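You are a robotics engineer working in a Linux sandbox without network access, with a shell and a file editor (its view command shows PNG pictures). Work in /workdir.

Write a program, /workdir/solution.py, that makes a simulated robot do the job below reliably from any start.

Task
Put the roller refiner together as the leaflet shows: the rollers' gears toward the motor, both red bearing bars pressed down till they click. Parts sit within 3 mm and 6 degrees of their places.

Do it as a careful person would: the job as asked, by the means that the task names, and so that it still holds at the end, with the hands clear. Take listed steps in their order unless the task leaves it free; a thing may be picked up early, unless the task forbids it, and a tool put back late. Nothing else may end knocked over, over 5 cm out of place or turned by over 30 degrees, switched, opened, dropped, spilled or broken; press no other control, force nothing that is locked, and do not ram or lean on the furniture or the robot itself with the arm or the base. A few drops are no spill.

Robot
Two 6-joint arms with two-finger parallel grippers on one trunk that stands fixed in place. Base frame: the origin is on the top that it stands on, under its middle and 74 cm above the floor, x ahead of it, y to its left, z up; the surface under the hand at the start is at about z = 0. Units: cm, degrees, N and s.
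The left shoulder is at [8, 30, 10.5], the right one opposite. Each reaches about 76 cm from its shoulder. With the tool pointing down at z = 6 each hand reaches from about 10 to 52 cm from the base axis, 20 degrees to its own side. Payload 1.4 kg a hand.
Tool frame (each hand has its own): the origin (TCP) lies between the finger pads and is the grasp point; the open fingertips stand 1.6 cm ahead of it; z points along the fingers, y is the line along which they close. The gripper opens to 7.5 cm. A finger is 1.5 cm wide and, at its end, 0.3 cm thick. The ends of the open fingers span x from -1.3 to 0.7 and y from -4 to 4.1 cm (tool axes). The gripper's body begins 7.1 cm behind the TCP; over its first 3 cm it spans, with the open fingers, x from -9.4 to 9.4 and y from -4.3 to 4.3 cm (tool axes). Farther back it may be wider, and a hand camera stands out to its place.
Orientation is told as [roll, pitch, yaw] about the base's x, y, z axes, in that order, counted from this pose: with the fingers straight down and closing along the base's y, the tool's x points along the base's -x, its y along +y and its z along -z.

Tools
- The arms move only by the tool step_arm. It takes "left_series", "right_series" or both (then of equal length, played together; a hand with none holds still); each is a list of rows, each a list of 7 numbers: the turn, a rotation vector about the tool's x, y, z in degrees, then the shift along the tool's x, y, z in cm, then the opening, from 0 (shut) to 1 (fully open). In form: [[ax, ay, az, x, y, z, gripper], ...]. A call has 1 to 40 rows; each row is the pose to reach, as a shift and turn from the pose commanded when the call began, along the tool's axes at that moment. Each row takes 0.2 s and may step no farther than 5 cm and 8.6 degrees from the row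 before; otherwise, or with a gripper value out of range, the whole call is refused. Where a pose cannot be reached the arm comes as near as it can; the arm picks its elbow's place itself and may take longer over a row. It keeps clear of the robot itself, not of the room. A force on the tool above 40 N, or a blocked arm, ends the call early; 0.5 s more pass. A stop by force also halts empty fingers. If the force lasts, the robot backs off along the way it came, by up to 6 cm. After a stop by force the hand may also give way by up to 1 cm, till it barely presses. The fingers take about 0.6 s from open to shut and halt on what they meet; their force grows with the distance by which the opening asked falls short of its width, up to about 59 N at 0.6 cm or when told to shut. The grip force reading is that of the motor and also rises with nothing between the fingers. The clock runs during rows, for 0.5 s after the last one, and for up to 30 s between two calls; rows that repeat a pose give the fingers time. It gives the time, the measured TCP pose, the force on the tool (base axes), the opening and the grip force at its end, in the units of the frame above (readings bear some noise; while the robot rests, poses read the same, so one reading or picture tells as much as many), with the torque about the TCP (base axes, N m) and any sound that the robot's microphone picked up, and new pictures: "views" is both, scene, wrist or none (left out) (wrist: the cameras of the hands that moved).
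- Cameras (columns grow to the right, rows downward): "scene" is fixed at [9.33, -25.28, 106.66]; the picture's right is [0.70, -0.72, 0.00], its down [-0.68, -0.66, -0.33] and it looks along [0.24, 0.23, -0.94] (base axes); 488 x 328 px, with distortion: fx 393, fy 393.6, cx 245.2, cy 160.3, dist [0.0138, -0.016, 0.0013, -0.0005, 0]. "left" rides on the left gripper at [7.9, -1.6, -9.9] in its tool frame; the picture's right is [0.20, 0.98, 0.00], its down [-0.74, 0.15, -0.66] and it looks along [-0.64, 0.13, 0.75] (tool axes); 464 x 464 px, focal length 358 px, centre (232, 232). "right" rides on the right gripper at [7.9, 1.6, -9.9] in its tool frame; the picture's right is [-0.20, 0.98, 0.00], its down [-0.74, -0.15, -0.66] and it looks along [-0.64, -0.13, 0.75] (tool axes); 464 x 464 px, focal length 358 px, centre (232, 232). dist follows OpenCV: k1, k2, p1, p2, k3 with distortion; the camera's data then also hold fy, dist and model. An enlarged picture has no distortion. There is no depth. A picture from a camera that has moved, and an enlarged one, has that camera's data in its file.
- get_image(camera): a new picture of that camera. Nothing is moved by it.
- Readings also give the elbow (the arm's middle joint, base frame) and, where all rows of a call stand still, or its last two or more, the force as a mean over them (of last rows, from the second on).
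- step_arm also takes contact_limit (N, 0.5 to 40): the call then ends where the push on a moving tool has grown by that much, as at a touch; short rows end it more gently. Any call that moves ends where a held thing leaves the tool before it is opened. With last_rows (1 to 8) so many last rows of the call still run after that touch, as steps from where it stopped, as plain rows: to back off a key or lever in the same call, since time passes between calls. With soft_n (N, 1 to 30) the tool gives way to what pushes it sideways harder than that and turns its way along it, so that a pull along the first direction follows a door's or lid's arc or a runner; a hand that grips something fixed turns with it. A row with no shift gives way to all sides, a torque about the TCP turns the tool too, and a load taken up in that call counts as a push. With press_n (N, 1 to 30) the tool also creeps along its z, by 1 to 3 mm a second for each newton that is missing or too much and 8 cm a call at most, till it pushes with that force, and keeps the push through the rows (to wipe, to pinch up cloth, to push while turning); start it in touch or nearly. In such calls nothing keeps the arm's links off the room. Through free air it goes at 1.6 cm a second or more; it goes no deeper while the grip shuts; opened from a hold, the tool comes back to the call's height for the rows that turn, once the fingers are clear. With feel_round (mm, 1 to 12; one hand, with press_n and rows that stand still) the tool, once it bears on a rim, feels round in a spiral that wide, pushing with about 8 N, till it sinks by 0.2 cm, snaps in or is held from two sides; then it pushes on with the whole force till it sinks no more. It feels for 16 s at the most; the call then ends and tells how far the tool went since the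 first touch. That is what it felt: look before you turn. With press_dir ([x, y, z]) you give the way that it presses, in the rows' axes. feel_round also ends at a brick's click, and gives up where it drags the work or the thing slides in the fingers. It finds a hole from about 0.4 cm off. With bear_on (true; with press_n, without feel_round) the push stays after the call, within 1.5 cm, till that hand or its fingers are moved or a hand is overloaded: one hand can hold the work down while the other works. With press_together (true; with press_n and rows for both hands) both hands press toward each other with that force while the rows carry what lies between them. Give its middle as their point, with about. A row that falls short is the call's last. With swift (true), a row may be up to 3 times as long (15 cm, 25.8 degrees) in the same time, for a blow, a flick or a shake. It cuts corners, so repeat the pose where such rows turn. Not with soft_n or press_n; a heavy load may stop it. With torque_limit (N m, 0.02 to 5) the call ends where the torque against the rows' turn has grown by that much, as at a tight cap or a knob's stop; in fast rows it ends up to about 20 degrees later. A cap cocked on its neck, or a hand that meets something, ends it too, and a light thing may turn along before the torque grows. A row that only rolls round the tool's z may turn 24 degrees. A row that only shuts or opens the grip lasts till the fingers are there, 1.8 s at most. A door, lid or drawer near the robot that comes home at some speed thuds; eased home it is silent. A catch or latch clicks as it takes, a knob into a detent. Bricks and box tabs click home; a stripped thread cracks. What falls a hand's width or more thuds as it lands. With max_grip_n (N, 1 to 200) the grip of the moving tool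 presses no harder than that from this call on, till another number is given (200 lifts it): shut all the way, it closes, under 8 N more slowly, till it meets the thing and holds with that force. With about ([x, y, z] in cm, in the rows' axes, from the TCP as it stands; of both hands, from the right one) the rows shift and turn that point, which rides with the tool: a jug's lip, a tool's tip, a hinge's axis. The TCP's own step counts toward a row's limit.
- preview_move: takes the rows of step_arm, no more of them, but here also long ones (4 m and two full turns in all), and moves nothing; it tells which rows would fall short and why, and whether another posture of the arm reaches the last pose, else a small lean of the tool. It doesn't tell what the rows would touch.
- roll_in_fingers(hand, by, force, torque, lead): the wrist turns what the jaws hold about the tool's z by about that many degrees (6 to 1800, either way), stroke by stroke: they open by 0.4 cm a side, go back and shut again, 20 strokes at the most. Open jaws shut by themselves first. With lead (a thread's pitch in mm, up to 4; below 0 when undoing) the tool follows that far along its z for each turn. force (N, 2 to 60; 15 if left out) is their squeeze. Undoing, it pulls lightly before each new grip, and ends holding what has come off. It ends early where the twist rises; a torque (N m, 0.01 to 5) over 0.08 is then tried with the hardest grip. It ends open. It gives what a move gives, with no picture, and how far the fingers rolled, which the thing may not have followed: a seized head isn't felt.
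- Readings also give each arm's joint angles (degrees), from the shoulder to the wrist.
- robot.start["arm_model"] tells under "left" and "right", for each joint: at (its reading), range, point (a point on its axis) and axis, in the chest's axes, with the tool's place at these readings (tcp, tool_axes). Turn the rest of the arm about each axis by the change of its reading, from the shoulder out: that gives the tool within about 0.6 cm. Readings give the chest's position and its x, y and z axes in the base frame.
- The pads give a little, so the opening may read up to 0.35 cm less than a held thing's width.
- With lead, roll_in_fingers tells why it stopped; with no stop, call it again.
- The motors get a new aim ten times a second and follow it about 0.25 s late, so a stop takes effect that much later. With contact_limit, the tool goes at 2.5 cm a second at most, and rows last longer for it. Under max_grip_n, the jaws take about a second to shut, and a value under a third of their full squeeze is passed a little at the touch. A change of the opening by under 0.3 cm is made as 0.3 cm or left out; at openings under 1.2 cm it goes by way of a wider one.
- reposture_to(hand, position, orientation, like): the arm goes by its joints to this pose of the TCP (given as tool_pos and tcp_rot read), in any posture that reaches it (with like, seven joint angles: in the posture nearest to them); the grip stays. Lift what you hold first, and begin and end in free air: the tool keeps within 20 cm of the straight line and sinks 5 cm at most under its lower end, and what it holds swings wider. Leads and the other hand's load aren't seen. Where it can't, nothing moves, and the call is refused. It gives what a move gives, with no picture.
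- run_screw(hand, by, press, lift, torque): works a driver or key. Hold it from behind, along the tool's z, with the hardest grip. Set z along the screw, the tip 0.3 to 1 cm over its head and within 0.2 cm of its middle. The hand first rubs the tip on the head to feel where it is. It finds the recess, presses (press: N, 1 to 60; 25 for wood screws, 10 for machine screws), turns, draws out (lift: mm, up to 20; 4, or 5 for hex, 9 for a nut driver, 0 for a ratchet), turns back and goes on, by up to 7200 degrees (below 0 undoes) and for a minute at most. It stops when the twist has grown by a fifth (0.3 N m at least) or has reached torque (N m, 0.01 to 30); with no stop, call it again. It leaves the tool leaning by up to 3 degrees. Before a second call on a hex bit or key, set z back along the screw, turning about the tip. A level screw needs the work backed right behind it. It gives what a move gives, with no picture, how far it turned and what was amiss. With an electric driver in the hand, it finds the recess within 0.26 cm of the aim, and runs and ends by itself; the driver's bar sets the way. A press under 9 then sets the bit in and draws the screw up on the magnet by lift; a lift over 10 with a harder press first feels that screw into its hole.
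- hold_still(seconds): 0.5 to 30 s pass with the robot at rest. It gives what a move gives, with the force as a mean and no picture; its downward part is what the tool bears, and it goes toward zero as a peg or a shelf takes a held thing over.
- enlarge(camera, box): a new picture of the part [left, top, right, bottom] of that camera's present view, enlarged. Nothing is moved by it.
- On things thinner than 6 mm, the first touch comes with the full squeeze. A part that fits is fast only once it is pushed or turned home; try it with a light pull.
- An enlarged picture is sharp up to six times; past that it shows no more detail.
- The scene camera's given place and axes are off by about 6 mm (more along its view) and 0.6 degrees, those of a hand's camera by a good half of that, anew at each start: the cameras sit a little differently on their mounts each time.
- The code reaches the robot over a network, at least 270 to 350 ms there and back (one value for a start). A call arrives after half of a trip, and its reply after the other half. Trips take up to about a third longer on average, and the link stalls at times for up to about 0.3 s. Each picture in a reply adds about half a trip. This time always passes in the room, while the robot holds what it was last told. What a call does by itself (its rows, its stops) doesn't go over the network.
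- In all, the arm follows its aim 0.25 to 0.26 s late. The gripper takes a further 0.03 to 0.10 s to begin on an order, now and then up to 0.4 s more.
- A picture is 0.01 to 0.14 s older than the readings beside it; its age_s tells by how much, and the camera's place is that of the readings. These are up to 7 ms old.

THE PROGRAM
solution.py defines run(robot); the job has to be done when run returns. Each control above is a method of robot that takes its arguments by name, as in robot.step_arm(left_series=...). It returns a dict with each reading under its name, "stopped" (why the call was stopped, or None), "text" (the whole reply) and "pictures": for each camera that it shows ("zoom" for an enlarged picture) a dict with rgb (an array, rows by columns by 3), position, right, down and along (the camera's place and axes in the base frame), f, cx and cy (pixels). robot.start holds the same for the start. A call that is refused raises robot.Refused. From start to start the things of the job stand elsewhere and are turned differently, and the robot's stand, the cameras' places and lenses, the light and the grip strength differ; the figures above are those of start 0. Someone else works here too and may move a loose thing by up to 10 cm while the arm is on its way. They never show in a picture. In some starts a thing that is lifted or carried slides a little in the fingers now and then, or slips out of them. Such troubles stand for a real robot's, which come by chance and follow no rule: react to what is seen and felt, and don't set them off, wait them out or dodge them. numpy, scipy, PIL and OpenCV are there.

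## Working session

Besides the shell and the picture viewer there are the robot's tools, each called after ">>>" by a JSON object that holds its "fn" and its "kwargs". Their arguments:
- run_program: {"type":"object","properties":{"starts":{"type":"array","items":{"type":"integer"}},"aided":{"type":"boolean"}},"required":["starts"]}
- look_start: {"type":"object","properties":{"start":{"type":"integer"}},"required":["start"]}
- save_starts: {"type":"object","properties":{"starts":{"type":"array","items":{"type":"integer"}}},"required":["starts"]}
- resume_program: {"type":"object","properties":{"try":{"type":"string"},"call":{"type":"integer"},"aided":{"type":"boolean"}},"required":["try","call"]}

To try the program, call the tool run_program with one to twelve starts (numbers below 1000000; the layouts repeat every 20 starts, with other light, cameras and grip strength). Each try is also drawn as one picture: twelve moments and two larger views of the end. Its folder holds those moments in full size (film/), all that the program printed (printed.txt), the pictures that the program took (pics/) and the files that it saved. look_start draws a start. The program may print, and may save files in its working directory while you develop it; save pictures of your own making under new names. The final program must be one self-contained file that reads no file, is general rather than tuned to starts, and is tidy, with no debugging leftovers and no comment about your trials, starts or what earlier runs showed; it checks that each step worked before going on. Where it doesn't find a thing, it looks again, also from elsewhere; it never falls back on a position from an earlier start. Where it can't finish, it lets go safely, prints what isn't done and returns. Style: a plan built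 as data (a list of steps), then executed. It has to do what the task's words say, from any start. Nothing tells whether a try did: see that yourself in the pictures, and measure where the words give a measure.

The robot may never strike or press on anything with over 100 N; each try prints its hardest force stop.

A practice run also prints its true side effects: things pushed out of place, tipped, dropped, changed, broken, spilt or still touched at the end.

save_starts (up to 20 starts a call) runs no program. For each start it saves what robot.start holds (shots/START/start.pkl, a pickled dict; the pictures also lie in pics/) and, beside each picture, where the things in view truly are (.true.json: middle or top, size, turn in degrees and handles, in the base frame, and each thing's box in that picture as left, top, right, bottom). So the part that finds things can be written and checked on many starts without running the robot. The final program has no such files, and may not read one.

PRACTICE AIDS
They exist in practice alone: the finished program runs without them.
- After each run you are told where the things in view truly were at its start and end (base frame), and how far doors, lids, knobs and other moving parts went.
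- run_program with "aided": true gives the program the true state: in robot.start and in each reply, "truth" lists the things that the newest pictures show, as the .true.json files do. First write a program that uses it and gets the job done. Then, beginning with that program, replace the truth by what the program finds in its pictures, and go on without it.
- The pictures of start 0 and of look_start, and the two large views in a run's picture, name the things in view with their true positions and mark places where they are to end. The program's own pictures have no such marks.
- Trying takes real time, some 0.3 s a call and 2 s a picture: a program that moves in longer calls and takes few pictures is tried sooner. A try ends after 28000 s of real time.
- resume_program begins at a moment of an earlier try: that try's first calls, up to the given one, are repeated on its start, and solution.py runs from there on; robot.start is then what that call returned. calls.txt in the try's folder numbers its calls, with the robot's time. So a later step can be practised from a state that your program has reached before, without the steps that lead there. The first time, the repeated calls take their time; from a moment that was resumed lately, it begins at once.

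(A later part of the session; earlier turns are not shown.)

```bash
cd /workdir; cat dev/src/40_vision.py dev/src/50_calibration.py
```

```text
# ------------------------------------------------------------------ vision

IMAGE, FOCAL, LAST_ROW = 464, 358.1, 380
BRIGHT_PAINTS = ("red", "blue", "brass")


def hidden_by(solids, eye, points, grow=-0.004):
    hidden = np.zeros(len(points), bool)
    for shape, T in solids:
        back = inv(T)
        hidden |= shape.hides(carry(back, [eye])[0], carry(back, points), grow)
    return hidden


def sample(image, pixels):
    return cv2.remap(image, np.ascontiguousarray(pixels, np.float32), None, cv2.INTER_LINEAR)


def slopes(image, blur):
    """Gradients with doubled angles, so that those of the colours add up."""
    image = cv2.GaussianBlur(image, (0, 0), blur)
    gx, gy = (cv2.Sobel(image, cv2.CV_32F, *order, scale=blur / 8) for order in ((1, 0), (0, 1)))
    return np.dstack([(gx * gx - gy * gy).sum(2), 2 * (gx * gy).sum(2)])


def free_pixels(mount, opening):
    """A picture that is 1 where the hand doesn't hide the room from its own camera."""
    free = np.ones((IMAGE, IMAGE), np.uint8)
    free[LAST_ROW:] = 0
    for shape, T in hand(inv(mount), opening)[:2]:
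        for corners in shape.solids:
            local = carry(T, corners)
            pixels = np.int32(local[:, :2] / local[:, 2:] * FOCAL + IMAGE / 2)
            cv2.fillConvexPoly(free, cv2.convexHull(pixels), 0)
    return cv2.erode(free, np.ones((9, 9)), borderValue=0)


@dataclass
class Outline:
    """Points on the edges of a model, as a picture should show them."""
    points: np.ndarray
    pixels: np.ndarray
    normals: np.ndarray
    weight: np.ndarray
    paint: np.ndarray
    rim: np.ndarray

    def __getitem__(self, which):
        return Outline(*(value[which] for value in vars(self).values()))


class Eye:
    """A hand's camera in one posture, and what it has in sight past the fingers and other blinds."""
    focal, centre = FOCAL, np.full(2, (IMAGE - 1) / 2)

    def __init__(self, arm, q, blinds=()):
        self.arm, self.q, self.opening, self.blinds = arm, q, arm.opening, list(blinds)
        self.place(arm.tool(q) @ arm.mount)

    def place(self, camera):
        self.camera, self.tool = camera, camera @ inv(self.arm.mount)
        self.fingers = hand(self.tool, self.opening)[:2]

    def pixels(self, points):
        local = (points - self.camera[:3, 3]) @ self.camera[:3, :3]
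        return self.centre + self.focal * local[..., :2] / np.maximum(local[..., 2:], 0.01)

    def rays(self, pixels):
        local = np.insert((pixels - self.centre) / self.focal, 2, 1, axis=-1)
        return unit(local @ self.camera[:3, :3].T)

    def shows(self, points, others=()):
        pixels = self.pixels(points)
        shown = ((pixels > 3) & (pixels < (IMAGE - 4, LAST_ROW))).all(1)
        shown[shown] = ~hidden_by(self.fingers + self.blinds + list(others), self.camera[:3, 3], points[shown])
        return shown

    def outline(self, shape, T, others=(), most=900):
        eye = self.camera[:3, 3]
        k, rim, length = shape.edges_seen(carry(inv(T), [eye])[0], most)
        points = carry(T, shape.points[k])
        pixels = self.pixels(points)
        along = (self.pixels(points + 0.01 * shape.along[k] @ T[:3, :3].T) - pixels) / 0.01
        weight = length * norm(along, axis=1)
        outline = Outline(points, pixels, unit(along[:, ::-1] * (-1, 1)), weight, shape.paint[k], rim)
        return outline[self.shows(points, others)]

    def rates(self, outline, centre):
        """How far each point moves across its edge as the model turns about a centre or shifts."""
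        local = (outline.points - self.camera[:3, 3]) @ self.camera[:3, :3]
        inward = -(outline.normals * local[:, :2]).sum(1) / local[:, 2]
        rate = (self.focal / local[:, 2:] * np.c_[outline.normals, inward]) @ self.camera[:3, :3].T
        return np.c_[np.radians(np.cross(outline.points - centre, rate)), rate]

    def doubt(self, shape, T, centre, others):
        """The covariance of a model's turn about a centre and its shift, were it fitted from here."""
        outline = self.outline(shape, T, others, 250)
        rates = self.rates(outline, centre)
        return np.linalg.inv(rates.T * outline.weight @ rates / 50 + np.diag([0.1] * 3 + [1] * 3))


class View(Eye):
    """A picture from a hand's camera.

    Against other pictures, what it shows may be off by a leeway (`give`) about a pivot.
    """

    def __init__(self, arm, picture, blinds=()):
        super().__init__(arm, joints(inv(arm.base) @ camera_pose(picture) @ inv(arm.told_mount)), blinds)
        self.focal, self.centre = picture["f"], np.array([picture["cx"], picture["cy"]]) - 0.5
        self.rgb = picture["rgb"]
        self.update()

    @property
    def log(self):
        return np.log(np.float32(self.rgb) + 20)

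    def update(self):
        """Places the camera by the arm's present calibration."""
        self.place(self.arm.tool(self.q) @ self.arm.mount)
        self.give, self.pivot = leeway(0.25, 0.02), self.camera[:3, 3]
        self.free = free_pixels(self.arm.mount, self.opening)

    def give_about(self, centre):
        turns, shifts = self.give[:3], self.give[3:]
        return np.r_[turns, shifts + np.cross(np.radians(turns), centre - self.pivot, axis=0)]

    @functools.lru_cache(8)
    def paint(self, name):
        """For each pixel, how surely it has that paint."""
        r, g, b = np.moveaxis(np.log(cv2.GaussianBlur(np.float32(self.rgb), (0, 0), 0.8) + 6), 2, 0)
        if name == "steel":
            # Steel is only a little cooler than the table; the fingers are a neutral grey.
            grey = np.median((b - r)[200:LAST_ROW][self.free[200:LAST_ROW] == 0])
            pale = (np.abs(r - g) < 0.17) & (b - g < 0.25) & (g > 4.2)
            table = np.median(np.r_[(b - r)[pale & (self.free > 0)], grey])
            excess = np.where(pale, 3 * (b - r - np.clip(table, grey - 0.08, grey - 0.03) - 0.045), -1)
        elif name == "red":
            excess = r - g - 0.5
        elif name == "blue":
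            excess = np.minimum(b - g - 0.22, b - r - 0.35)
        elif name == "green":
            excess = np.minimum(g - r - 0.15, g - b + 0.05)
        else:
            excess = np.minimum(np.minimum(g - b - 0.38, r - g + 0.05), g - r + 0.65)
        return np.float32(np.clip(0.5 + 5 * excess, 0, 1))

    @functools.lru_cache(16)
    def near_paint(self, name):
        return cv2.dilate(self.paint(name), np.ones((7, 7)))

    @functools.lru_cache(12)
    def slopes(self, blur):
        return slopes(self.log, blur)

    def bears_out(self, outline, pixels):
        """How well the colours near some pixels (points x any x 2) suit the outline's paints."""
        suits = np.ones(pixels.shape[:2])
        for name in set(outline.paint) & set(BRIGHT_PAINTS):
            own = outline.paint == name
            suits[own] = sample(self.near_paint(name), pixels[own])
        return suits

    def edges_near(self, outline, reach, blur):
        """Offsets and strengths of the picture's best edges across each point of an outline."""
        step, (nx, ny) = 0.7 * blur, outline.normals.T[..., None]
        offsets = np.arange(-int(reach / step) - 2, int(reach / step) + 3) * step
        line = outline.pixels[:, None] + offsets[:, None] * outline.normals[:, None]
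        aside = 2 * blur * np.stack([-ny, nx], axis=-1)
        slope = sum(sample(self.slopes(blur), line + k * aside) for k in (-1, 0, 1)) / 3
        slope = np.sqrt(np.maximum(slope[..., 0] * (nx * nx - ny * ny) + slope[..., 1] * 2 * nx * ny, 0))
        a, b, c = slope[:, :-2], slope[:, 1:-1], slope[:, 2:]
        peak = np.where((b > a) & (b >= c), b, 0)
        at = offsets[1:-1] + step * np.clip(0.5 * (a - c) / np.minimum(a - 2 * b + c, -1e-9), -0.5, 0.5)
        strength = peak ** 2 / (peak ** 2 + 0.02 ** 2) * (0.6 + 0.4 * peak / (peak + 0.15))
        strength *= 0.1 + 0.9 * self.bears_out(outline, line[:, 1:-1])
        best = np.argsort(-strength * np.exp(-0.5 * (at / reach) ** 2), axis=1)[:, :4]
        return np.take_along_axis(at, best, 1), np.take_along_axis(strength, best, 1)

    @functools.lru_cache(4)
    def edge_maps(self):
        """At half size: for 12 directions, how much more of an edge there is than nearby; the paints."""
        slope = slopes(cv2.resize(self.log, None, fx=0.5, fy=0.5, interpolation=cv2.INTER_AREA), 0.7)
        maps = []
        for angle in np.arange(12) * np.pi / 6:
            edge = np.maximum(2 * slope @ np.float32([np.cos(angle), np.sin(angle)]) - norm(slope, axis=2), 0)
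            edge = cv2.GaussianBlur(edge / (edge + 0.03 ** 2), (0, 0), 1)
            maps.append(edge - 0.7 * cv2.blur(edge, (21, 21)))
        return np.array(maps + [0.3 * (self.near_paint(name)[::2, ::2] - 1) for name in BRIGHT_PAINTS])

    def search(self, shape, poses, reach, others=()):
        """Slides each pose over the picture by up to `reach` pixels; the best come first."""
        half, found = int(reach / 2), []
        maps = np.pad(self.edge_maps(), ((0, 0), (half, half), (half, half)))
        windows = np.lib.stride_tricks.sliding_window_view(maps, (2 * half + 1,) * 2, axis=(1, 2))
        for T in poses:
            outline = self.outline(shape, T, others, 300)
            if len(outline.weight) < 10:
                continue
            direction = np.round(np.arctan2(*outline.normals.T[::-1]) * 12 / np.pi).astype(int) % 12
            column, row = np.round(outline.pixels.T / 2 - 0.25).astype(int)
            gains = windows[direction, row, column]
            for k, name in enumerate(BRIGHT_PAINTS):
                own = outline.paint == name
                gains[own] += windows[12 + k, row[own], column[own]]
            scores = np.tensordot(outline.weight.astype(np.float32), gains, 1)
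            best = np.array(np.unravel_index(scores.argmax(), scores.shape))[::-1]
            middle = outline.pixels.mean(0)
            swing = np.degrees(np.cross(*self.rays(np.array([middle, middle + 2 * (best - half)]))))
            moved = nudge(T, np.r_[swing, 0, 0, 0], self.camera[:3, 3])
            found.append((scores.max() / np.sqrt(outline.weight.sum()), moved))
        return sorted(found, key=lambda entry: -entry[0])


def mosaic(views, image_of, points):
    """The mean of the views' images at a grid of points, and how many views show each."""
    total = count = 0
    for view in views:
        pixels = view.pixels(points)
        free = np.float32(sample(view.free, pixels))
        total, count = total + free * sample(image_of(view), pixels), count + free
    return total / (count + 1e-6), count


def grid(x, y, step, height):
    xs, ys = np.meshgrid(np.arange(*x, step), np.arange(*y, step), indexing="ij")
    return np.dstack([xs, ys, np.full(xs.shape, height)])


def match(at, strength, expected, sigma):
    """Where each point's edge most likely is, and how surely there is one."""
    likely = strength * np.exp(-0.5 * ((at - expected[:, None]) / sigma) ** 2)
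    total = likely.sum(1)
    return (likely * at).sum(1) / (total + 1e-9), total / (total + 0.25)


@dataclass
class Fit:
    """A pose and how well the pictures bear it out.

    score: the share of its outline that lies on edges; length: that outline's pixels;
    weakest: the same share, for the edges that fix it in its worst direction;
    doubt: the leeway that is left; seen: the pose as each view shows it.
    """
    pose: np.ndarray
    score: float = 0.0
    length: float = 0.0
    weakest: float = 0.0
    doubt: np.ndarray = None
    seen: dict = None
    credit: float = 1.0

    @property
    def worth(self):
        share = min(self.score - 0.1, 2 * self.weakest)
        return self.credit * share * np.sqrt(self.length) if self.length > 150 else -np.inf


def leeway(angles, shifts, frame=np.eye(4)):
    """How far a pose may be off, about and along the axes of a frame."""
    return np.kron(np.eye(2), frame[:3, :3]) * np.r_[np.broadcast_to(angles, 3), np.broadcast_to(shifts, 3)]


def track(views, shape, T, freedom, others=(), reach=8, outline=View.outline):
    """Fits a model's edges to the pictures, from a pose that is a few pixels off.

    The unknowns are the model's turn and shift and, with several pictures, how each of them gives.
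    """
    centre, x = carry(T, [shape.middle])[0], np.zeros(6 + 6 * len(views))
    moves = {view: np.c_[freedom, np.kron(own, view.give_about(centre))]
             for view, own in zip(views, np.eye(len(views)) * (len(views) > 1))}
    for reach in np.geomspace(reach, 2, int(np.log2(reach)) + 1):
        blur, rows = 0.8 if reach < 6 else 1.5, []
        for view, move in moves.items():
            seen = outline(view, shape, nudge(T, move @ x, centre), others)
            if len(seen.weight) > 5:
                rates = view.rates(seen, centre + move[3:] @ x) @ move
                rows.append((*view.edges_near(seen, reach + 4, blur), seen.weight, rates))
        if not rows:
            return Fit(T)
        (at, strength, weight, rates), last = map(np.concatenate, zip(*rows)), x
        for sigma in np.geomspace(0.6 * reach, max(0.2 * reach, 0.7), 8):
            goal, sure = match(at, strength, rates @ (x - last), sigma)
            weighted = rates.T * weight * sure / (30 * sigma ** 2)
            spread = np.linalg.inv(weighted @ rates + np.eye(len(x)))
            x = spread @ weighted @ (goal + rates @ last)
    found = [match(at, strength, rates @ (x - last) + aside, 0.7)[1] for aside in (0, -3.5, 3.5)]
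    support = weight * (found[0] - (found[1] + found[2]) / 2)
    shifts = rates[:, 3:6]
    weakest = eigvalsh(shifts.T * support @ shifts, shifts.T * weight @ shifts + 1e-6 * np.eye(3))[0]
    return Fit(nudge(T, freedom @ x[:6], centre), support.sum() / weight.sum(), weight.sum(), weakest,
               freedom @ np.linalg.cholesky(spread[:6, :6]),
               {view: nudge(T, move @ x, centre) for view, move in moves.items()})


def sight(view, shape, guesses, reach, freedom, others=()):
    """A shape as one picture shows it, from guesses that are up to `reach` pixels off."""
    found = [T for _, T in view.search(shape, guesses, reach, others)[:2]]
    return max((track([view], shape, T, freedom, others, 16) for T in [guesses[0]] + found),
               key=lambda fit: fit.worth)


# ------------------------------------------------------------- calibration

REFINER, BOARD = refiner_shape(), board_shape()


def calibrate_mount(arm, views):
    """Only the fingers stay sharp in the mean of many pictures; they show how the camera sits."""
    def rims(view, shape, T, others):
        outline = view.outline(shape, T, others, 3000)
        return outline[outline.rim & (carry(inv(T), outline.points)[:, Z] > -5.8)]

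    mean = copy.copy(views[0])
    mean.rgb, mean.fingers = np.exp(sum(view.log for view in views) / len(views)) - 20, []
    fingers = Shape([(corners + (0, side * mean.opening / 2, 0), "black")
                     for side in FINGERS for corners in FINGERS[side].solids], gap=0.08)
    fit = track([mean], fingers, arm.tool(mean.q), leeway(0.4, 0.3), reach=16, outline=rims)
    if fit.score < 0.4:
        raise Setback(f"the {arm.name} camera doesn't show its fingers")
    arm.mount = inv(fit.pose) @ mean.camera


def find_board(views):
    """Roughly where the refiner stands: it is the bare patch in the middle of the green board."""
    points = grid((-10, 80), (-80, 60), 1, BOARD_TOP)
    green, count = mosaic(views, lambda view: view.paint("green"), points)
    green = np.pad((green - 0.5) * np.minimum(count, 1), 45)
    best, near = (-np.inf, None), grid((-45, 46), (-45, 46), 1, 0)
    for yaw in np.arange(-90, 90, 2):
        x, y = np.abs(np.moveaxis(near @ spin(Z, yaw)[:3, :2], 2, 0))
        pattern = np.select([(x < 9) & (y < 10), (x < 14) & (y < 38), (x < 19) & (y < 43)], [-1, 1, -1])
        scores = cv2.matchTemplate(green, pattern.astype(np.float32), cv2.TM_CCORR)
        if scores.max() > best[0]:
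            best = scores.max(), shift(*points[np.unravel_index(scores.argmax(), scores.shape)]) @ spin(Z, yaw)
    if best[0] < 400:
        raise Setback("the green board isn't in sight")
    return [best[1] @ spin(Z, yaw) @ shift(*-BOARD.middle[:2]) for yaw in (0, 180)]


def sight_refiner(view, T, reach):
    turns = np.array([0, -4, 4, -8, 8][:1 + 2 * (reach // 30)])
    return sight(view, REFINER, T @ spin(Z, turns), reach, leeway(3, 1))


def calibrate(arms, sightings, refiner):
    """Finds the joints' offsets that make all views agree; gives the refiner's pose."""
    def apply(x):
        for arm, own in zip(arms, x[3:].reshape(2, 9)):
            arm.set_errors(own[:6], own[6:])
        return shift(x[0], x[1]) @ refiner @ spin(Z, x[2])

    def misfit(x):
        T, errors = apply(x), []
        for view, seen in sightings:
            error = inv(T) @ view.arm.tool(view.q) @ view.arm.mount @ seen
            errors += [turn_of(error) / 0.3, (carry(error, [REFINER.middle])[0] - REFINER.middle) / 0.12]
        return np.concatenate(errors + [x[3:] / np.tile([0.5, 0.3, 0.8, 3, 2, 2.5, 0.2, 0.2, 0.15], 2)])

    return apply(least_squares(misfit, np.zeros(21), loss="soft_l1").x)


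def find_leaflet(views, refiner):
    """The middle of the leaflet's foot, or None: only on its own plane do the views of its print agree."""
    face = carry(spin(Y, LEAFLET_LEAN - 90), grid((0, 30), (-36, 36), 0.6, 0))
    prints, best, found = [], 300, None
    for view in views:
        grey = view.log.mean(2)
        detail = cv2.GaussianBlur(grey, (0, 0), 3) - cv2.GaussianBlur(grey, (0, 0), 9)
        prints.append((view, np.tanh(10 * detail) * cv2.erode(view.free, np.ones((21, 21)))))
    for x, yaw in itertools.product(np.arange(16, 30, 0.6), np.arange(-12, 13, 2)):
        foot = refiner @ shift(x=x) @ spin(Z, yaw)
        seen = np.array([sample(image, view.pixels(carry(foot, face))) for view, image in prints])
        agreement = (seen.sum(0) ** 2 - (seen ** 2).sum(0)) / (np.count_nonzero(seen, axis=0) + 1)
        windows = np.convolve(agreement.sum(0), np.ones(70), "same")
        if windows.max() > best:
            best, found = windows.max(), foot @ shift(y=face[0, windows.argmax(), Y])
    return found
```

```bash
cd /workdir; cat dev/src/55_parts.py dev/src/60_cell.py
```

```text
# ------------------------------------------------------------------- parts

@dataclass(eq=False)
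class Grip:
    """The tool's pose in a part's frame, the width between the pads, and how much it is shunned."""
    tool: np.ndarray
    width: float
    cost: float = 0.0


def grips(width, closing, approach, points, cost=0.0, pitches=(-35, -20, 0, 20, 35)):
    """Grips whose pads meet the part at (x, y, z, extra cost), leaning about the closing line."""
    axes = [np.c_[np.cross(y, approach), y, approach] for y in (np.array(closing), -np.array(closing))]
    return [Grip(pose(R, point) @ spin(Y, pitch) @ shift(z=PAD - TIP), width, cost + extra)
            for *point, extra in points for R in axes for pitch in pitches]


@dataclass(eq=False)
class Kind:
    """What is known of a kind of part.

    paint, patch, patch_size: its telling colour, and where and how wide that is on it.
    rests: how it may lie, each with the turn after which it looks the same.
    alike: the turns that leave it as it is.
    gates: the heights over its seat at which it is about to enter something.
    play: how far beside and above its seat it may be seen and still count as in it.
    """
    name: str
    shape: Shape
    weight: float
    paint: str
    patch: tuple
    patch_size: float
    rests: list
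    alike: np.ndarray
    gates: tuple
    play: tuple
    grips: list

    def more_grips(self):
        """Grips that lean a little differently, for a part that lies awkwardly."""
        pad = shift(z=TIP - PAD)
        return [Grip(grip.tool @ pad @ spin(Y, pitch) @ inv(pad), grip.width, grip.cost + 0.5)
                for grip in self.grips for pitch in (-10, -5, 5, 10)]


ALONG_X, ALONG_Y, ALONG_Z, FROM_ABOVE = (1, 0, 0), (0, 1, 0), (0, 0, 1), (0, 0, -1)
END_FOR_END = spin(Z, np.array([0, 180]))
PAN = Kind(
    "pan", pan_shape(), 1.4, "steel", (0, 0, 0.8), 8, [(np.eye(4), 180)], END_FOR_END, (7.3, 1.0), (0.22, 0.35),
    grips(0.1, ALONG_X, FROM_ABOVE, [(8.45, y, 1.2, abs(y) / 3) for y in (0, -1.5, 1.5)])
    + grips(0.1, ALONG_Y, FROM_ABOVE, [(x, 3.62, 1, 1) for x in (0, -4, 4)]))
ROLLER = Kind(
    "roller", roller_shape(), 4.2, "brass", (5.5, 0, 0), 3, [(np.eye(4), 360)],
    spin(X, np.arange(0, 360, 7.5)), (4.9, 3.4), (0.35, 0.35),
    grips(4, ALONG_Y, FROM_ABOVE, [(x, 0, 0, abs(x - 0.4) / 2) for x in (0.4, -0.6, 1.4)]))
BAR = Kind(
    "bar", bar_shape(), 0.3, "red", (0, 0, 0.3), 10,
    [(spin(X, 90), 360), (np.eye(4), 180), (spin(X, 180), 180)], END_FOR_END, (3.1,), (0.35, 0.9),
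    grips(1.2, ALONG_Y, FROM_ABOVE, [(x, 0, 0.6, abs(x)) for x in (0, -1.2, 1.2)])
    + grips(1.1, ALONG_Z, ALONG_Y, [(x, -0.2, 0.55, abs(x) / 8) for x in (-2.05, 2.05, -5.8, 5.8)])
    + grips(1.2, ALONG_Y, ALONG_Z, [(x, 0, 0.45, 1) for x in (-2.05, 2.05, -5.8, 5.8)]))
HOPPER = Kind(
    "hopper", hopper_shape(), 0.5, "blue", (0, 0, 2.2), 6,
    [(np.eye(4), 180), (spin(Y, 63), 360), (spin(Y, 180), 180), (spin(X, 80), 360)],
    END_FOR_END, (2.0,), (0.35, 0.3),
    grips(5.4, ALONG_X, FROM_ABOVE, [(0, y, 3.4, abs(y) / 2) for y in (0, -1.2, 1.2)])
    + grips(0.3, ALONG_Y, FROM_ABOVE, [(x, 3.35, 3.6, 1.5) for x in (0, -1.2, 1.2)],
            pitches=(-50, -35, -20, 0, 20, 35, 50))
    + grips(0.3, ALONG_X, FROM_ABOVE, [(2.55, y, 3.5, 1.5) for y in (0, -1.8, 1.8)])
    + grips(7, ALONG_Y, ALONG_X, [(-1.7, 0, 3.2, 2)], pitches=np.arange(-75, 76, 15))
    + grips(5.4, ALONG_X, ALONG_Y, [(0, -2.2, 3.4, 2)]))
CHUTE = Kind(
    "chute", chute_shape(), 1.0, "steel", (0.3, 0, 0.7), 6,
    [(spin(Y, -21), 360), (np.eye(4), 360), (spin(Y, 137), 360), (spin(Y, 180), 360)],
    np.eye(4)[None], (4.2, 2.3), (0.35, 0.3),
    grips(0.2, ALONG_Y, FROM_ABOVE, [(x, y, z, extra) for y in (-3.65, 3.65) for x, z, extra in
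                                     ((-1.3, 2.1, 0.3), (1.6, 1.3, 0), (0.3, 2.3, 0.6), (2.3, 0.6, 0.3))],
          pitches=(-50, -35, -20, 0, 20, 35, 50)))

# Shut fingertips just over the middle of a bar.
PRESSES = [grip for closing in (ALONG_X, ALONG_Y) for grip in grips(0, closing, FROM_ABOVE, [(0, 0, 2.2, 0)])]


@dataclass(eq=False)
class Part:
    """One part. Its pose is None while it is lost or in a hand; its seat is set once it sits.

    last: its pose when it got lost; tries: how often it was offered up since it was picked.
    """
    kind: Kind
    pose: np.ndarray = None
    seat: np.ndarray = None
    last: np.ndarray = None
    tries: int = 0


def patches(kind, views, points, taken):
    """The places on a grid where a kind's paint stands out most, one by one."""
    paint, count = mosaic(views, lambda view: view.paint(kind.paint), points)
    paint *= np.sqrt(np.minimum(count / 3, 1))
    for shape, T in taken:
        for height in (0, carry(T, [shape.middle])[0, Z]):
            paint[shape.distance(carry(inv(T), points * (1, 1, 0) + (0, 0, height)), 1) < 0.7] = 0
    width = 0.35 * kind.patch_size / (points[1, 0, X] - points[0, 0, X])
    amount = cv2.GaussianBlur(paint, (0, 0), width) - 0.8 * cv2.GaussianBlur(paint, (0, 0), 2.5 * width)
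    while amount.max() > 0.025:
        place = points[np.unravel_index(amount.argmax(), amount.shape)]
        amount[norm(points - place, axis=-1) < 1.5 + 0.5 * kind.patch_size] = 0
        yield place


def credit(kind, T, views, others):
    """From 0 to 1: less where a part would be in the place of something else, or lacks its colour."""
    shape, share = kind.shape, 1.0
    if any(other is shape and apart(T, P, shape.middle)[0] < 1 for other, P in others):
        return 0.0
    if kind.paint == "steel":
        points = shape.middle + shape.half * box(*[np.linspace(-0.8, 0.8, 9)] * 3)
        points = carry(T, points[shape.distance(points) < 0.3])
        share = np.concatenate([[0]] + [sample(view.paint("steel"), view.pixels(points)[None])[0]
                                        [view.shows(points, others)] for view in views]).mean()
    sunk = -clearance([(shape, T)], others + [(TABLE, shift(z=-0.3))], 0)
    return np.clip(2 - 2.5 * sunk, 0, 1) * min(0.3 + 1.5 * share, 1)


def recognise(kind, place, floor, views, others):
    """The best fit of a part that rests at about a height, with its patch of paint near a place."""
    def merit(view):
        eye = view.camera[:3, 3]
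        shown = view.shows(place + box((-3, 0, 3), (-3, 0, 3), [0]) * kind.shape.radius / 5, others)
        return shown.mean() ** 2 * (eye[Z] - place[Z]) / norm(eye - place) ** 2

    views = [view for view in sorted(views, key=merit, reverse=True)[:4] if merit(view) > 0.002]
    fits = []
    for view in views[:2]:
        scale = view.focal / norm(view.camera[:3, 3] - place)
        step = min(np.degrees(9 / (scale * kind.shape.radius)), 15)
        for rest, period in kind.rests:
            lift = floor - carry(rest, kind.shape.corners)[:, Z].min()
            patch = carry(rest, [kind.patch])[0]
            poses = (shift(*place[:2], lift) @ spin(Z, np.arange(0, period, step)) @ shift(*-patch[:2]) @ rest)
            for _, T in view.search(kind.shape, poses, 3.5 * scale, others)[:3]:
                fits.append(track([view], kind.shape, T, leeway((6, 6, 5), 1), others))
    fits = [track(views, kind.shape, fit.pose, leeway(4, 0.6), others)
            for fit in sorted(fits, key=lambda fit: -fit.worth)[:8]]
    for fit in fits:
        fit.credit = credit(kind, fit.pose, views, others)
    return max(fits, key=lambda fit: fit.worth, default=Fit(np.eye(4)))


# ---------------------------------------------------------------- the cell

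TABLE = Shape([(box((-15, 80), (-100, 70), (-20, 0)), "table")], gap=20)
POLE = Shape([(lathe(Z, (0, 0), [(0, 4.5), (7, 4.5)], 12), "black"),
              (lathe(Z, (0, 0), [(7, 3), (90, 3)], 8), "black")], gap=1)
# The arms' feet, and the room round them that the robot keeps its hands out of.
MOUNTS, KEEP_OUT = (
    Shape([(solid, "black") for y in (-30, 30) for solid in (
        lathe(Z, (6, y), [(0, 5 + d), (14 + d, 5 + d)], 12),
        prism(Z, (0, 0.6 + d), rounded((2.2 - d, 9.8 + d), (y - 10.2 - d, y + 10.2 + d), d + 0.1, 2)))], gap=1)
    for d in (0, 2))
# The room that the leaflet takes up behind its foot, where its place is known and where it isn't.
LEAFLET, BACKDROP = (Shape([(prism(Y, (-y, y), [(-1.2, -1), (13.6, 28), (40, 28), (40, -1)]), "paper")], gap=2)
                     for y in (25, 40))
ENVELOPE = Shape([(box((-5.2, 5.2), (-7, 7), (0, PIN_TOP)), "cream"),
                  (box((-6, 12.2), (-11.3, 10), (0, 8.3)), "cream")], gap=2)
LOOSE_TOP = 6.3
PARKED = np.array([35, -25, 95, 70, 0, 0.0])
LINK_BALLS = 12


class Cell:
    """The robot's surroundings, as far as they are known, and safe ways through them."""

    def __init__(self, robot):
        self.robot, self.random = robot, np.random.default_rng(0)
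        self.arms = [Arm(robot, "left"), Arm(robot, "right")]
        self.refiner, self.leaflet = None, (BACKDROP, shift(x=45))
        self.parts, self.shunned = [], collections.Counter()

    def other(self, arm):
        return self.arms[arm is self.arms[0]]

    def holder(self):
        return next((arm for arm in self.arms if arm.load), None)

    def seated(self, seat):
        return next((part for part in self.parts if part.seat is seat), None)

    def lying(self, without=None):
        return [(part.kind.shape, part.pose) for part in self.parts
                if part is not without and part.pose is not None]

    def scenery(self, without=None):
        """What may hide a part from a camera."""
        return ([(REFINER, self.refiner), (BOARD, shift(z=-0.3) @ self.refiner),
                 (POLE, np.eye(4)), (MOUNTS, np.eye(4))] + self.lying(without))

    def obstacles(self, without=None):
        """What a hand must not touch. The supports lie a little low, as the fingertips may graze them."""
        return self.scenery(without) + [(TABLE, shift(z=-0.3)), (KEEP_OUT, np.eye(4)), self.leaflet]

    def zones(self):
        """What an arm keeps out of when it travels."""
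        if self.refiner is None:
            return [(TABLE, shift(z=12.5)), self.leaflet]
        tall = [(shape, T) for shape, T in self.lying() if carry(T, shape.corners)[:, Z].max() > LOOSE_TOP]
        return [(TABLE, shift(z=LOOSE_TOP)), self.leaflet, (ENVELOPE, self.refiner)] + tall

    def gaps(self, arm, postures, only_links=False):
        """For each posture, the gap from the arm to each thing that it must not touch, itself included."""
        centres, radii = arm.balls(postures)
        last = LINK_BALLS if only_links else len(radii)
        spans = norm(centres[:, LINK_BALLS:, None] - centres[:, None, :4], axis=-1) - radii[:4]
        columns = [spans.min(2) - radii[LINK_BALLS:], (MOUNTS.distance(centres, 8) - radii)[:, 4:last]]
        columns += [(shape.distance(carry(inv(T), centres), 8) - radii)[:, 2:last]
                    for shape, T in self.zones() + [(TABLE, np.eye(4)), (POLE, np.eye(4))]]
        return np.stack([column.min(1) for column in columns], axis=1)

    def route(self, arm, goal):
        """Postures that lead to a goal. The margin may be less only near both ends."""
        others, other_radii = self.other(arm).balls(self.other(arm).q)

        def gaps(postures):
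            centres, radii = arm.balls(postures)
            spans = (cdist(centres.reshape(-1, 3), others) - other_radii).min(1)
            return np.c_[self.gaps(arm, postures), (spans.reshape(centres.shape[:2]) - radii).min(1)]

        def free(postures):
            away = cdist(arm.tool(postures)[:, :3, 3], end_tools)
            needed = np.minimum((end_gaps + 0.3 * away[..., None]).min(1), margin) - 0.2
            return (gaps(postures) > needed).all(1) & (slack(postures) >= min(slack(ends).min(), 0) - 1)

        def open_way(a, b):
            return free(np.linspace(a, b, int(np.abs(a - b).max() / 1.5) + 2)).all()

        if slack(goal) < 0:
            raise NoWay(f"the {arm.name} arm doesn't reach there")
        ends, margin = np.array([arm.q, goal]), 2.5
        end_gaps, end_tools = gaps(ends), arm.tool(ends)[:, :3, 3]
        if open_way(*ends):
            return ends[1:]
        above = arm.solve(shift(z=np.arange(2, 16, 2))[:, None] @ arm.tool(ends)).reshape(-1, 6)
        for count, margin in ((150, 2.5), (600, 2.5), (1200, 2.2), (1200, 1.7)):
            mix = self.random.choice([0, 0, 0.3, 0.5, 0.7, 1, 1], (count, 1))
            scatter = self.random.normal(size=(count, 6)) * self.random.choice([3, 6, 12, 30], (count, 1))
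            nodes = ends[0] + mix * (ends[1] - ends[0]) + scatter + [0, -5, 0, 0, 0, 0]
            nodes = np.vstack([nodes, above[slack(above) > 0]])
            nodes = np.vstack([ends, nodes[free(nodes)]])
            lengths = cdist(nodes, nodes, w=[1, 1, 1, 0.5, 0.5, 0.2]) ** 1.2 + 15
            checked = {}
            while len(checked) < count:
                before = dijkstra(lengths, indices=1, return_predecessors=True)[1]
                if before[0] < 0:
                    break
                chain = [0]
                while chain[-1] != 1:
                    chain.append(before[chain[-1]])
                for a, b in zip(chain, chain[1:]):
                    if (a, b) not in checked:
                        checked[a, b] = open_way(nodes[a], nodes[b])
                    if not checked[a, b]:
                        lengths[a, b] = lengths[b, a] = 0
                        break
                else:
                    return nodes[chain[1:]]
        raise NoWay(f"the {arm.name} arm finds no free way")

    def travel(self, arm, goal):
        arm.sweep(self.route(arm, goal))

    def park(self, arm):
        goal = PARKED * [arm.side, 1, 1, 1, 1, 1]
        if np.abs(arm.q - goal).max() > 3:
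            self.travel(arm, goal)

    def viewpoints(self, arm, target, distances, count, slant=0.5, spread=1):
        """Safe postures in which the camera sees a point beside the fingers."""
        def basis(z, hint):
            x = unit(np.cross(hint, z))
            return np.stack([x, np.cross(z, x), z], axis=-1)

        random = self.random
        line = unit(np.c_[random.normal(size=(count, 2)) * slant, -np.ones(count)])
        ray = unit((0, -0.34, 1) + spread * random.uniform(-1, 1, (count, 3)) * (0.25, 0.08, 0))
        R = basis(line, random.normal(size=(count, 3))) @ np.swapaxes(basis(ray, (0, 1, 0)), 1, 2)
        postures = arm.solve(pose(R, target - line * random.uniform(*distances, (count, 1))) @ inv(arm.mount))
        postures = postures[slack(postures) > 2][:count // 20]
        return postures[self.gaps(arm, postures).min(1) > 3] if len(postures) else postures

    def in_sight(self, arm, postures, points):
        """For each posture, which points the camera sees well, past the fingers."""
        cameras = arm.tool(postures) @ arm.mount
        local = carry(inv(cameras), points)
        pixels = local[..., :2] / np.maximum(local[..., 2:], 1) * FOCAL + IMAGE / 2
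        free = sample(cv2.erode(free_pixels(arm.mount, arm.opening), np.ones((13, 13)), borderValue=0), pixels)
        distance = norm(local, axis=-1)
        steep = cameras[:, None, Z, 3] - points[:, Z] > 0.6 * distance
        seen = (free > 0.5) & (local[..., 2] > 5) & steep & (distance < 56)
        walls = [(POLE, np.eye(4)), (MOUNTS, np.eye(4))]
        walls += [] if self.refiner is None else [(ENVELOPE, self.refiner)]
        for row, camera in zip(seen, cameras):
            row[row] = ~hidden_by(walls, camera[:3, 3], points[row])
        return seen

    def picture(self, arm):
        other = self.other(arm)
        return View(arm, self.robot.get_image(camera=arm.name)["pictures"][arm.name], hand(other.tool(), other.opening))

    def picture_from(self, arm, posture):
        """A list of the one view from there; it is empty where the arm finds no way."""
        try:
            self.travel(arm, posture)
        except NoWay:
            return []
        return [self.picture(arm)]

    def look_at(self, arm, target, distances, count):
        """Views of a point from postures that differ as much as they can."""
        self.park(self.other(arm))
        postures = self.viewpoints(arm, target, distances, 5000)
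        if not len(postures):
            return []
        chosen, views = [postures[cdist(postures, [arm.q]).argmin()]], []
        while len(chosen) < count:
            chosen.append(postures[cdist(postures, chosen).min(1).argmax()])
        while chosen:
            views += self.picture_from(arm, chosen.pop(cdist(chosen, [arm.q]).argmin()))
        return views

    def watch(self, holder, tools, shape, T):
        """Takes the other arm, clear of the holder's way, to where it adds most to the holder's view.

        Gives a list of that arm, which is empty where it finds no such place.
        """
        def cost(q):
            other = sureness(Eye(arm, q, hand(tools[0], holder.opening)))
            return np.diag(np.linalg.inv(own + other)) @ weights

        def sureness(eye):
            return np.linalg.inv(eye.doubt(shape, T, centre, self.scenery())
                                 + eye.doubt(REFINER, self.refiner, centre, self.lying() + [(shape, T)]))

        arm, centre, path = self.other(holder), carry(T, [shape.middle])[0], holder.solve(tools)
        own, weights = sureness(Eye(holder, path[0])), [0.003, 0.003, 0.008, 1, 1, 0.3]
        others, other_radii = holder.balls(path)
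        for margin in (4, 3.5, 3, 3, 3):
            postures = self.viewpoints(arm, centre - (0, 0, 1.5), (19, 36), 40000, slant=1, spread=1.6)
            centres, radii = arm.balls(postures)
            free = [(cdist(own_balls, others.reshape(-1, 3)) - np.tile(other_radii, len(path))
                     - radii[:, None]).min() > margin for own_balls in centres]
            for q in sorted(postures[np.array(free, bool)][:120], key=cost)[:6]:
                with contextlib.suppress(NoWay):
                    self.travel(arm, q)
                    return [arm]
        return []

    def scan(self, points, times):
        """Takes pictures until each point was seen so many times, as far as the arms can."""
        views, wanted = [], np.full(len(points), times)
        for arm in sorted(self.arms, key=lambda arm: -arm.side * points[:, Y].mean()):
            own = (points[:, Y] * arm.side >= 0) & (wanted > 0)
            if own.sum() <= len(points) / 10:
                continue
            self.park(self.other(arm))
            targets = points[own][self.random.choice(own.sum(), 24)]
            postures = np.vstack([self.viewpoints(arm, target, (28, 45), 1000) for target in targets])
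            if not len(postures):
                continue
            seen = self.in_sight(arm, postures, points) & (points[:, Y] * arm.side > -8)
            eyes = (arm.tool(postures) @ arm.mount)[:, :3, 3]
            while True:
                worth = seen @ wanted ** 2 / (1 + np.abs(postures - arm.q).max(1) / 400)
                best = np.argmax(worth)
                if worth[best] < min(5, len(points) / 10):
                    break
                for view in self.picture_from(arm, postures[best]):
                    views.append(view)
                    wanted = np.maximum(wanted - seen[best], 0)
                seen[norm(eyes - eyes[best], axis=1) < 7] = False
        return views


def work_area():
    """Points on the table where parts may lie."""
    points = box(np.arange(2, 60, 4), np.arange(-66, 48, 4), [1])
    reach = np.hypot(points[:, X] - 6, np.abs(points[:, Y]) - 30)
    return points[(reach > 9) & (reach < 62) & (POLE.distance(points) > 2)]
```

```bash
cd /workdir; cat dev/src/65_survey.py dev/src/70_planner.py
```

```text
# ---------------------------------------------------------- finding things

SURE, LIKELY, FAINT = 10, 5.5, 4


def survey(cell):
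    """Calibrates the cameras and arms on the refiner, and finds the leaflet and the parts."""
    cell.refiner = None
    for arm in cell.arms:
        arm.resync(arm.solve(shift(z=2) @ arm.tool()))
        cell.park(arm)
    views = cell.scan(work_area(), 2)
    guesses = find_board(views)
    target = np.mean([carry(T, [REFINER.middle])[0] for T in guesses], axis=0)
    close = [view for arm in cell.arms[::-1] for view in cell.look_at(arm, target, (24, 36), 5)]
    views += close
    for arm in cell.arms:
        calibrate_mount(arm, [view for view in views if view.arm is arm])
    for reach in (70, 20):
        for view in close:
            view.update()
        fits, guess = max((([sight_refiner(view, T, reach) for view in close], T) for T in guesses),
                          key=lambda entry: sum(fit.score for fit in entry[0]))
        sightings = [(view, inv(view.camera) @ fit.pose) for view, fit in zip(close, fits) if fit.score > 0.25]
        if min(sum(view.arm is arm for view, _ in sightings) for arm in cell.arms) < 3:
            raise Setback("the refiner isn't seen well")
        guesses = [calibrate(cell.arms, sightings, guess)]
    for view in views:
        view.update()
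    cell.refiner, foot = guesses[0], find_leaflet(views, guesses[0])
    cell.leaflet = (BACKDROP, cell.refiner @ shift(x=18.5)) if foot is None else (LEAFLET, foot)
    cell.parts = [Part(kind) for kind in (ROLLER, ROLLER, ROLLER, BAR, BAR, HOPPER, PAN, CHUTE)]
    for part in cell.parts:
        part.pose = spot(cell, part, views)


def nearest_first(cell, point):
    return cell.arms if point[Y] > 0 else cell.arms[::-1]


def places_for(cell, part, views):
    """Where a part may lie, each with the height that it would rest at: as it last did, on the table, on top."""
    kind, others = part.kind, cell.scenery(part)[2:]
    if part.last is not None:
        yield carry(part.last, [kind.patch])[0], carry(part.last, kind.shape.corners)[:, Z].min()
    table = grid((-4, cell.refiner[X, 3] + 25), (-72, 54), 0.5, 3.5 if kind is ROLLER else 1.8)
    on_top = grid(*(cell.refiner[:2, 3:] + (-16, 16)), 0.5, WALL_TOP + 2)
    for area, floor, count in ((table, 0.7, 8), (on_top, WALL_TOP + 0.7, 2)):
        for place in itertools.islice(patches(kind, views, area, others), count):
            yield place, floor


def spot(cell, part, views):
    """The pose of a part, or None. Where the views leave a doubt, a closer look decides."""
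    kind, others, doubtful = part.kind, cell.scenery(part), []
    for place, floor in places_for(cell, part, views):
        fit = recognise(kind, place, floor, views, others)
        if fit.worth > SURE:
            return fit.pose
        if fit.worth > FAINT / 2:
            doubtful.append((fit, floor))
    for fit, floor in sorted(doubtful, key=lambda entry: -entry[0].worth)[:3]:
        place = carry(fit.pose, [kind.patch])[0]
        close = next(filter(None, (cell.look_at(arm, place, (22, 30), 2) for arm in nearest_first(cell, place))), [])
        fit = recognise(kind, place, floor, views + close, others)
        if fit.worth > LIKELY:
            return fit.pose
    return None


def find(cell, part):
    """Looks for a lost part round where it last was, and then everywhere."""
    area = work_area()
    near = [] if part.last is None else [area[norm(area[:, :2] - part.last[:2, 3], axis=1) < 15]]
    for points in near + [area]:
        if part.pose is None and len(points):
            part.pose = spot(cell, part, cell.scan(points, 2))


def lose(part, T):
    part.pose, part.seat, part.last = None, None, T


def sight_part(views, part, T, others):
    """The fit of a part that the last of some close views should show about at a pose."""
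    turns = pose(p=T[:3, 3]) @ spin(Z, np.array([0, -5, 5])) @ pose(T[:3, :3])
    fit = sight(views[-1], part.kind.shape, turns, 30, leeway(2, 0.3), others)
    if len(views) > 1:
        both = max((track(views, part.kind.shape, guess, leeway(2, 0.3), others) for guess in (T, fit.pose)),
                   key=lambda fit: fit.worth)
        return both if both.score > 0.7 * fit.score else fit
    return fit


def refit(views, shape, guesses, others):
    """Fits a part near the first guess; a looser fit counts only where the views clearly favour it."""
    near = track(views, shape, guesses[0], leeway(0.8, 0.12), others, 6)
    far = max((track(views, shape, T, leeway(2.5, 0.35), others, 14) for T in guesses), key=lambda fit: fit.worth)
    return far if far.worth > near.worth + 0.5 else near


def slid(view, part, hold):
    """The poses that best suit a held part in its own hand's view, had it slid between the pads."""
    pad = shift(z=TIP - PAD)
    x, z, pitch = box(np.linspace(-1.4, 1.4, 5), np.linspace(0, 2.1, 4), np.arange(-24, 25, 4)).T
    poses = view.tool @ pad @ spin(Y, pitch) @ shift(x, 0, z) @ inv(hold @ pad)
    return [T for _, T in view.search(part.kind.shape, poses, 12)[:3]]


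def seat_error(kind, T, seat):
    """How far a pose is beside and off the height of a seat, and the angle to the nearest alike pose."""
    error = np.subtract(*carry(np.array([T, seat]), [kind.shape.middle])[:, 0])
    return np.array([norm(error[:2]), abs(error[Z]), apart(seat @ kind.alike, T)[1].min()])


def is_in(kind, T, seat):
    return (seat_error(kind, T, seat) < (*kind.play, 4.5)).all()


def anchored(cell, views):
    """The views, with their cameras placed by the refiner as surely as they show it."""
    views, loads = list(views), [load for arm in cell.arms for load in arm.solids()[4:]]
    for view in views:
        view.give, view.pivot = leeway(0.5, 0.25), carry(cell.refiner, [REFINER.middle])[0]
        fit = sight(view, REFINER, [cell.refiner], 14, view.give, cell.lying() + loads)
        if fit.worth > LIKELY:
            view.place(cell.refiner @ inv(fit.pose) @ view.camera)
            view.give = np.linalg.cholesky(fit.doubt @ fit.doubt.T + leeway(0.05, 0.025) ** 2)
    return views


def gauge(cell, part, views, guesses):
    """The fit of a part on or over the refiner, from poses that are unsure along the first view."""
    if not views:
        return Fit(guesses[0])
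    ray = unit(guesses[-1][:3, 3] - views[0].camera[:3, 3])
    guesses = guesses + [shift(*depth * ray) @ guesses[-1] for depth in (-0.5, 0.5)]
    return refit(views, part.kind.shape, guesses, cell.scenery(part))


def sits(cell, part, seat, eyes=()):
    """Whether a part that lies about at a seat is in it. Where there is a doubt, more views decide."""
    goal, views = cell.refiner @ seat, anchored(cell, map(cell.picture, eyes))
    middle = carry(goal, [part.kind.shape.middle])[0]
    for arm in [None] + nearest_first(cell, middle):
        if arm:
            views += anchored(cell, cell.look_at(arm, middle, (20, 28), 2))
        fit = gauge(cell, part, views, [part.pose])
        if len(views) > 1 and fit.worth > FAINT and is_in(part.kind, fit.pose, goal):
            part.pose, part.seat = goal, seat
            return True
    lose(part, goal)
    if fit.worth > LIKELY:
        part.pose = fit.pose
    return False


# ---------------------------------------------------------- choosing grips

CLEAR_HEIGHT, MEETING_BACK, HAND_OVER_COST, SET_DOWN_COST = 13.5, 6.0, 8, 50


def back_off(tool):
    """The tool's pose when it has backed out along its own axis, clear of what lies about."""
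    distance = (CLEAR_HEIGHT - tool[..., Z, 3]) / np.maximum(-tool[..., Z, Z], 0.5)
    return tool @ shift(z=-np.clip(distance, 2.5, 7.5))


def openings(grip):
    return np.unique(np.clip(grip.width + np.array([0.8, 1.4, 2.4]), 1.3, FULL_OPENING))[::-1]


def cost_of_room(degrees):
    return np.where(degrees > 1.5, (np.maximum(12 - degrees, 0) / 7) ** 2, np.inf)


def cost_of_gap(gap):
    return (max(0.8 - gap, 0) / 0.3) ** 2 if gap > 0.05 else np.inf


@dataclass
class Stance:
    """How a hand stands at a site: which of the part's alike poses it takes, and how wide it opens."""
    cost: float = np.inf
    pose: np.ndarray = None
    opening: float = 0.0


class Site:
    """A pose of a part, at which a hand is to take it up or set it down, straight up or down."""

    def __init__(self, cell, part, T):
        self.cell, self.shape = cell, part.kind.shape
        self.poses, self.obstacles = T @ part.kind.alike, cell.obstacles(part)
        on_refiner = ENVELOPE.distance(carry(inv(cell.refiner) @ T, self.shape.points)).min() < 0
        clear = BOARD_TOP + PIN_TOP + 1.2 if on_refiner else LOOSE_TOP + 1.2
        self.lift = max(clear - carry(T, self.shape.corners)[:, Z].min(), 2)
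        self.stance = functools.cache(self.stance)

    def postures(self, arm, tools):
        return arm.solve(np.array([tools, back_off(tools), shift(z=self.lift) @ tools]))

    def strain(self, arm, grip):
        """What the arm's limits, the hand's lean and reaching over the part cost, for each alike pose."""
        tools = self.poses @ grip.tool
        lean = np.degrees(np.arccos(np.clip(-tools[:, Z, Z], -1, 1)))
        beyond = np.maximum(arm.side * (self.poses - tools)[:, Y, 3] - 4, 0)
        return cost_of_room(slack(self.postures(arm, tools)).min(0)) + (lean / 50) ** 2 + beyond / 3

    def stance(self, arm, grip):
        best, strain = Stance(), self.strain(arm, grip)
        for k in np.argsort(strain):
            if strain[k] >= best.cost:
                break
            tool = self.poses[k] @ grip.tool
            gap = clearance(hand(tool, grip.width), self.obstacles, 0.8)
            if strain[k] + cost_of_gap(gap) >= best.cost:
                continue
            for height in (1.5, self.lift / 2, self.lift):
                gap = clearance(hand(shift(z=height) @ tool, grip.width), self.obstacles, gap)
            gap = min(gap, self.cell.gaps(arm, self.postures(arm, tool), only_links=True).min() / 2)
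            way_in = between(tool, back_off(tool), [0, 0.15, 0.5, 1])
            for opening in openings(grip):
                if strain[k] + cost_of_gap(gap) >= best.cost:
                    break
                hands = [solid for T in way_in for solid in hand(T, opening)]
                least = clearance(hands, self.obstacles + [(self.shape, self.poses[k])], gap)
                if strain[k] + cost_of_gap(least) < best.cost:
                    best = Stance(strain[k] + cost_of_gap(least), self.poses[k], opening)
        return best

    def options(self, arm, grips):
        """The grips that work here, as (cost, grip), the best first."""
        costs = [(grip.cost + self.cell.shunned[arm, grip] + self.stance(arm, grip).cost, grip) for grip in grips]
        return sorted((entry for entry in costs if entry[0] < np.inf), key=lambda entry: entry[0])


def seat_site(cell, part, seat):
    return Site(cell, part, shift(z=0.2) @ cell.refiner @ seat)


def free_site(cell, arm):
    """A free spot on the table or the board for an arm's load, near where both arms reach; or None."""
    part, shape, scenery = arm.load, arm.load.kind.shape, cell.scenery()
    spots = cell.random.uniform((12, -45, 0), (38, 45, 360), (1500, 3))
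    for (x, y, yaw), (rest, _) in itertools.product(sorted(spots, key=lambda s: norm(s[:2] - (17, 0))), part.kind.rests):
        T = shift(x, y, -carry(rest, shape.corners)[:, Z].min()) @ spin(Z, yaw) @ rest
        if BOARD.distance(carry(inv(cell.refiner) @ T, shape.points)).min() < 0.5:
            T = shift(z=BOARD_TOP) @ T
        if clearance([(shape, T)], scenery[:1] + scenery[2:], 3) >= 3 and clearance([(shape, T)], scenery[1:2]) > 0.2:
            site = Site(cell, part, T)
            if site.stance(arm, arm.hold).cost < 12:
                return site
    return None


@dataclass
class Meeting:
    """Where the giving arm holds a part out, and how the other takes it."""
    cost: float = np.inf
    posture: np.ndarray = None
    grip: Grip = None
    tool: np.ndarray = None


@functools.cache
def meeting_postures(cell, arm):
    """Postures in which an arm can hold a part out in front of the trunk, and what they cost."""
    count = 40000
    tools = pose(Rotation.random(count, cell.random).as_matrix(),
                 cell.random.uniform((15, -16, 14), (32, 16, 26), (count, 3)))
    postures = arm.solve(np.array([tools, tools @ shift(z=-MEETING_BACK)]))
    room = slack(postures).min(0)
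    keep = np.flatnonzero(room > 5)
    keep = keep[np.minimum(*(cell.gaps(arm, q[keep]).min(1) for q in postures)) > 3]
    return postures[0, keep], cost_of_room(room[keep]) + tools[keep, Z, 3] / 20


def plan_meeting(cell, giver, hold, kind, options):
    """The best hand-over from a hold to one of the other arm's (cost, grip) options."""
    taker, best = cell.other(giver), Meeting()
    postures, posture_costs = meeting_postures(cell, giver)
    posture_costs = posture_costs + cell.random.uniform(0, 0.3, len(postures))
    held_out = giver.tool(postures) @ inv(hold.tool)
    backs = shift(z=-np.array([0, 1.5, 3.5, MEETING_BACK]))
    for (cost, grip), alike in itertools.product(options, kind.alike):
        if cost + 1.5 >= best.cost:
            break
        tool = alike @ grip.tool
        taking = [solid for T in tool @ backs for solid in hand(T, openings(grip)[0])]
        leaving = [solid for T in hold.tool @ backs for solid in hand(T, openings(hold)[0])]
        gap = clearance(hand(tool, grip.width), leaving, 2)
        cost += cost_of_gap(clearance(hand(hold.tool, hold.width), taking, gap) / 2.5) if gap > 0.3 else np.inf
        if cost + 1 >= best.cost:
            continue
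        reached = taker.solve(held_out @ tool @ backs[[0, -1], None])
        costs = cost + posture_costs + cost_of_room(slack(reached).min(0))
        for k in np.argsort(costs)[:40]:
            if costs[k] >= best.cost:
                break
            (a, a_radii), (b, b_radii) = giver.balls(postures[k]), taker.balls(reached[0, k])
            spans = cdist(a, b) - a_radii[:, None] - b_radii
            if min(spans[:LINK_BALLS].min(), spans[:, :LINK_BALLS].min(), cell.gaps(taker, reached[:, k]).min()) > 3:
                best = Meeting(costs[k], postures[k], grip, tool)
    return best


@dataclass
class Pick:
    cost: float = np.inf
    part: Part = None
    arm: Arm = None
    grip: Grip = None
    site: Site = None


def plan_pick(cell, part, seat):
    """The arm and grip with which to pick a part up: to seat it, else to pass it on, else to lay it elsewhere."""
    kind, lying, site, best = part.kind, Site(cell, part, part.pose), seat_site(cell, part, seat), Pick()
    easy = any(cell.shunned[arm, grip] + lying.stance(arm, grip).cost < 3
               for arm in cell.arms for grip in kind.grips)
    choice = kind.grips if easy else kind.grips + kind.more_grips
    pairs = [(grip.cost + cell.shunned[arm, grip], arm, grip) for arm in cell.arms for grip in choice]
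    bounds = [cost + lying.strain(arm, grip).min() + site.strain(arm, grip).min() for cost, arm, grip in pairs]
    for k in np.argsort(bounds):
        cost, arm, grip = pairs[k]
        if bounds[k] < best.cost and cost + site.stance(arm, grip).cost < best.cost:
            cost += site.stance(arm, grip).cost + lying.stance(arm, grip).cost
            if cost < best.cost:
                best = Pick(cost, part, arm, grip, lying)
    if best.cost > HAND_OVER_COST + 3:
        picks = [(cost + HAND_OVER_COST, arm, grip) for arm in cell.arms for cost, grip in lying.options(arm, choice)]
        for cost, arm, grip in sorted(picks, key=lambda entry: entry[0]):
            if cost + 2 < best.cost:
                options = site.options(cell.other(arm), kind.grips)
                cost += min(plan_meeting(cell, arm, grip, kind, options).cost, SET_DOWN_COST)
                if cost < best.cost:
                    best = Pick(cost, part, arm, grip, lying)
    return best
```

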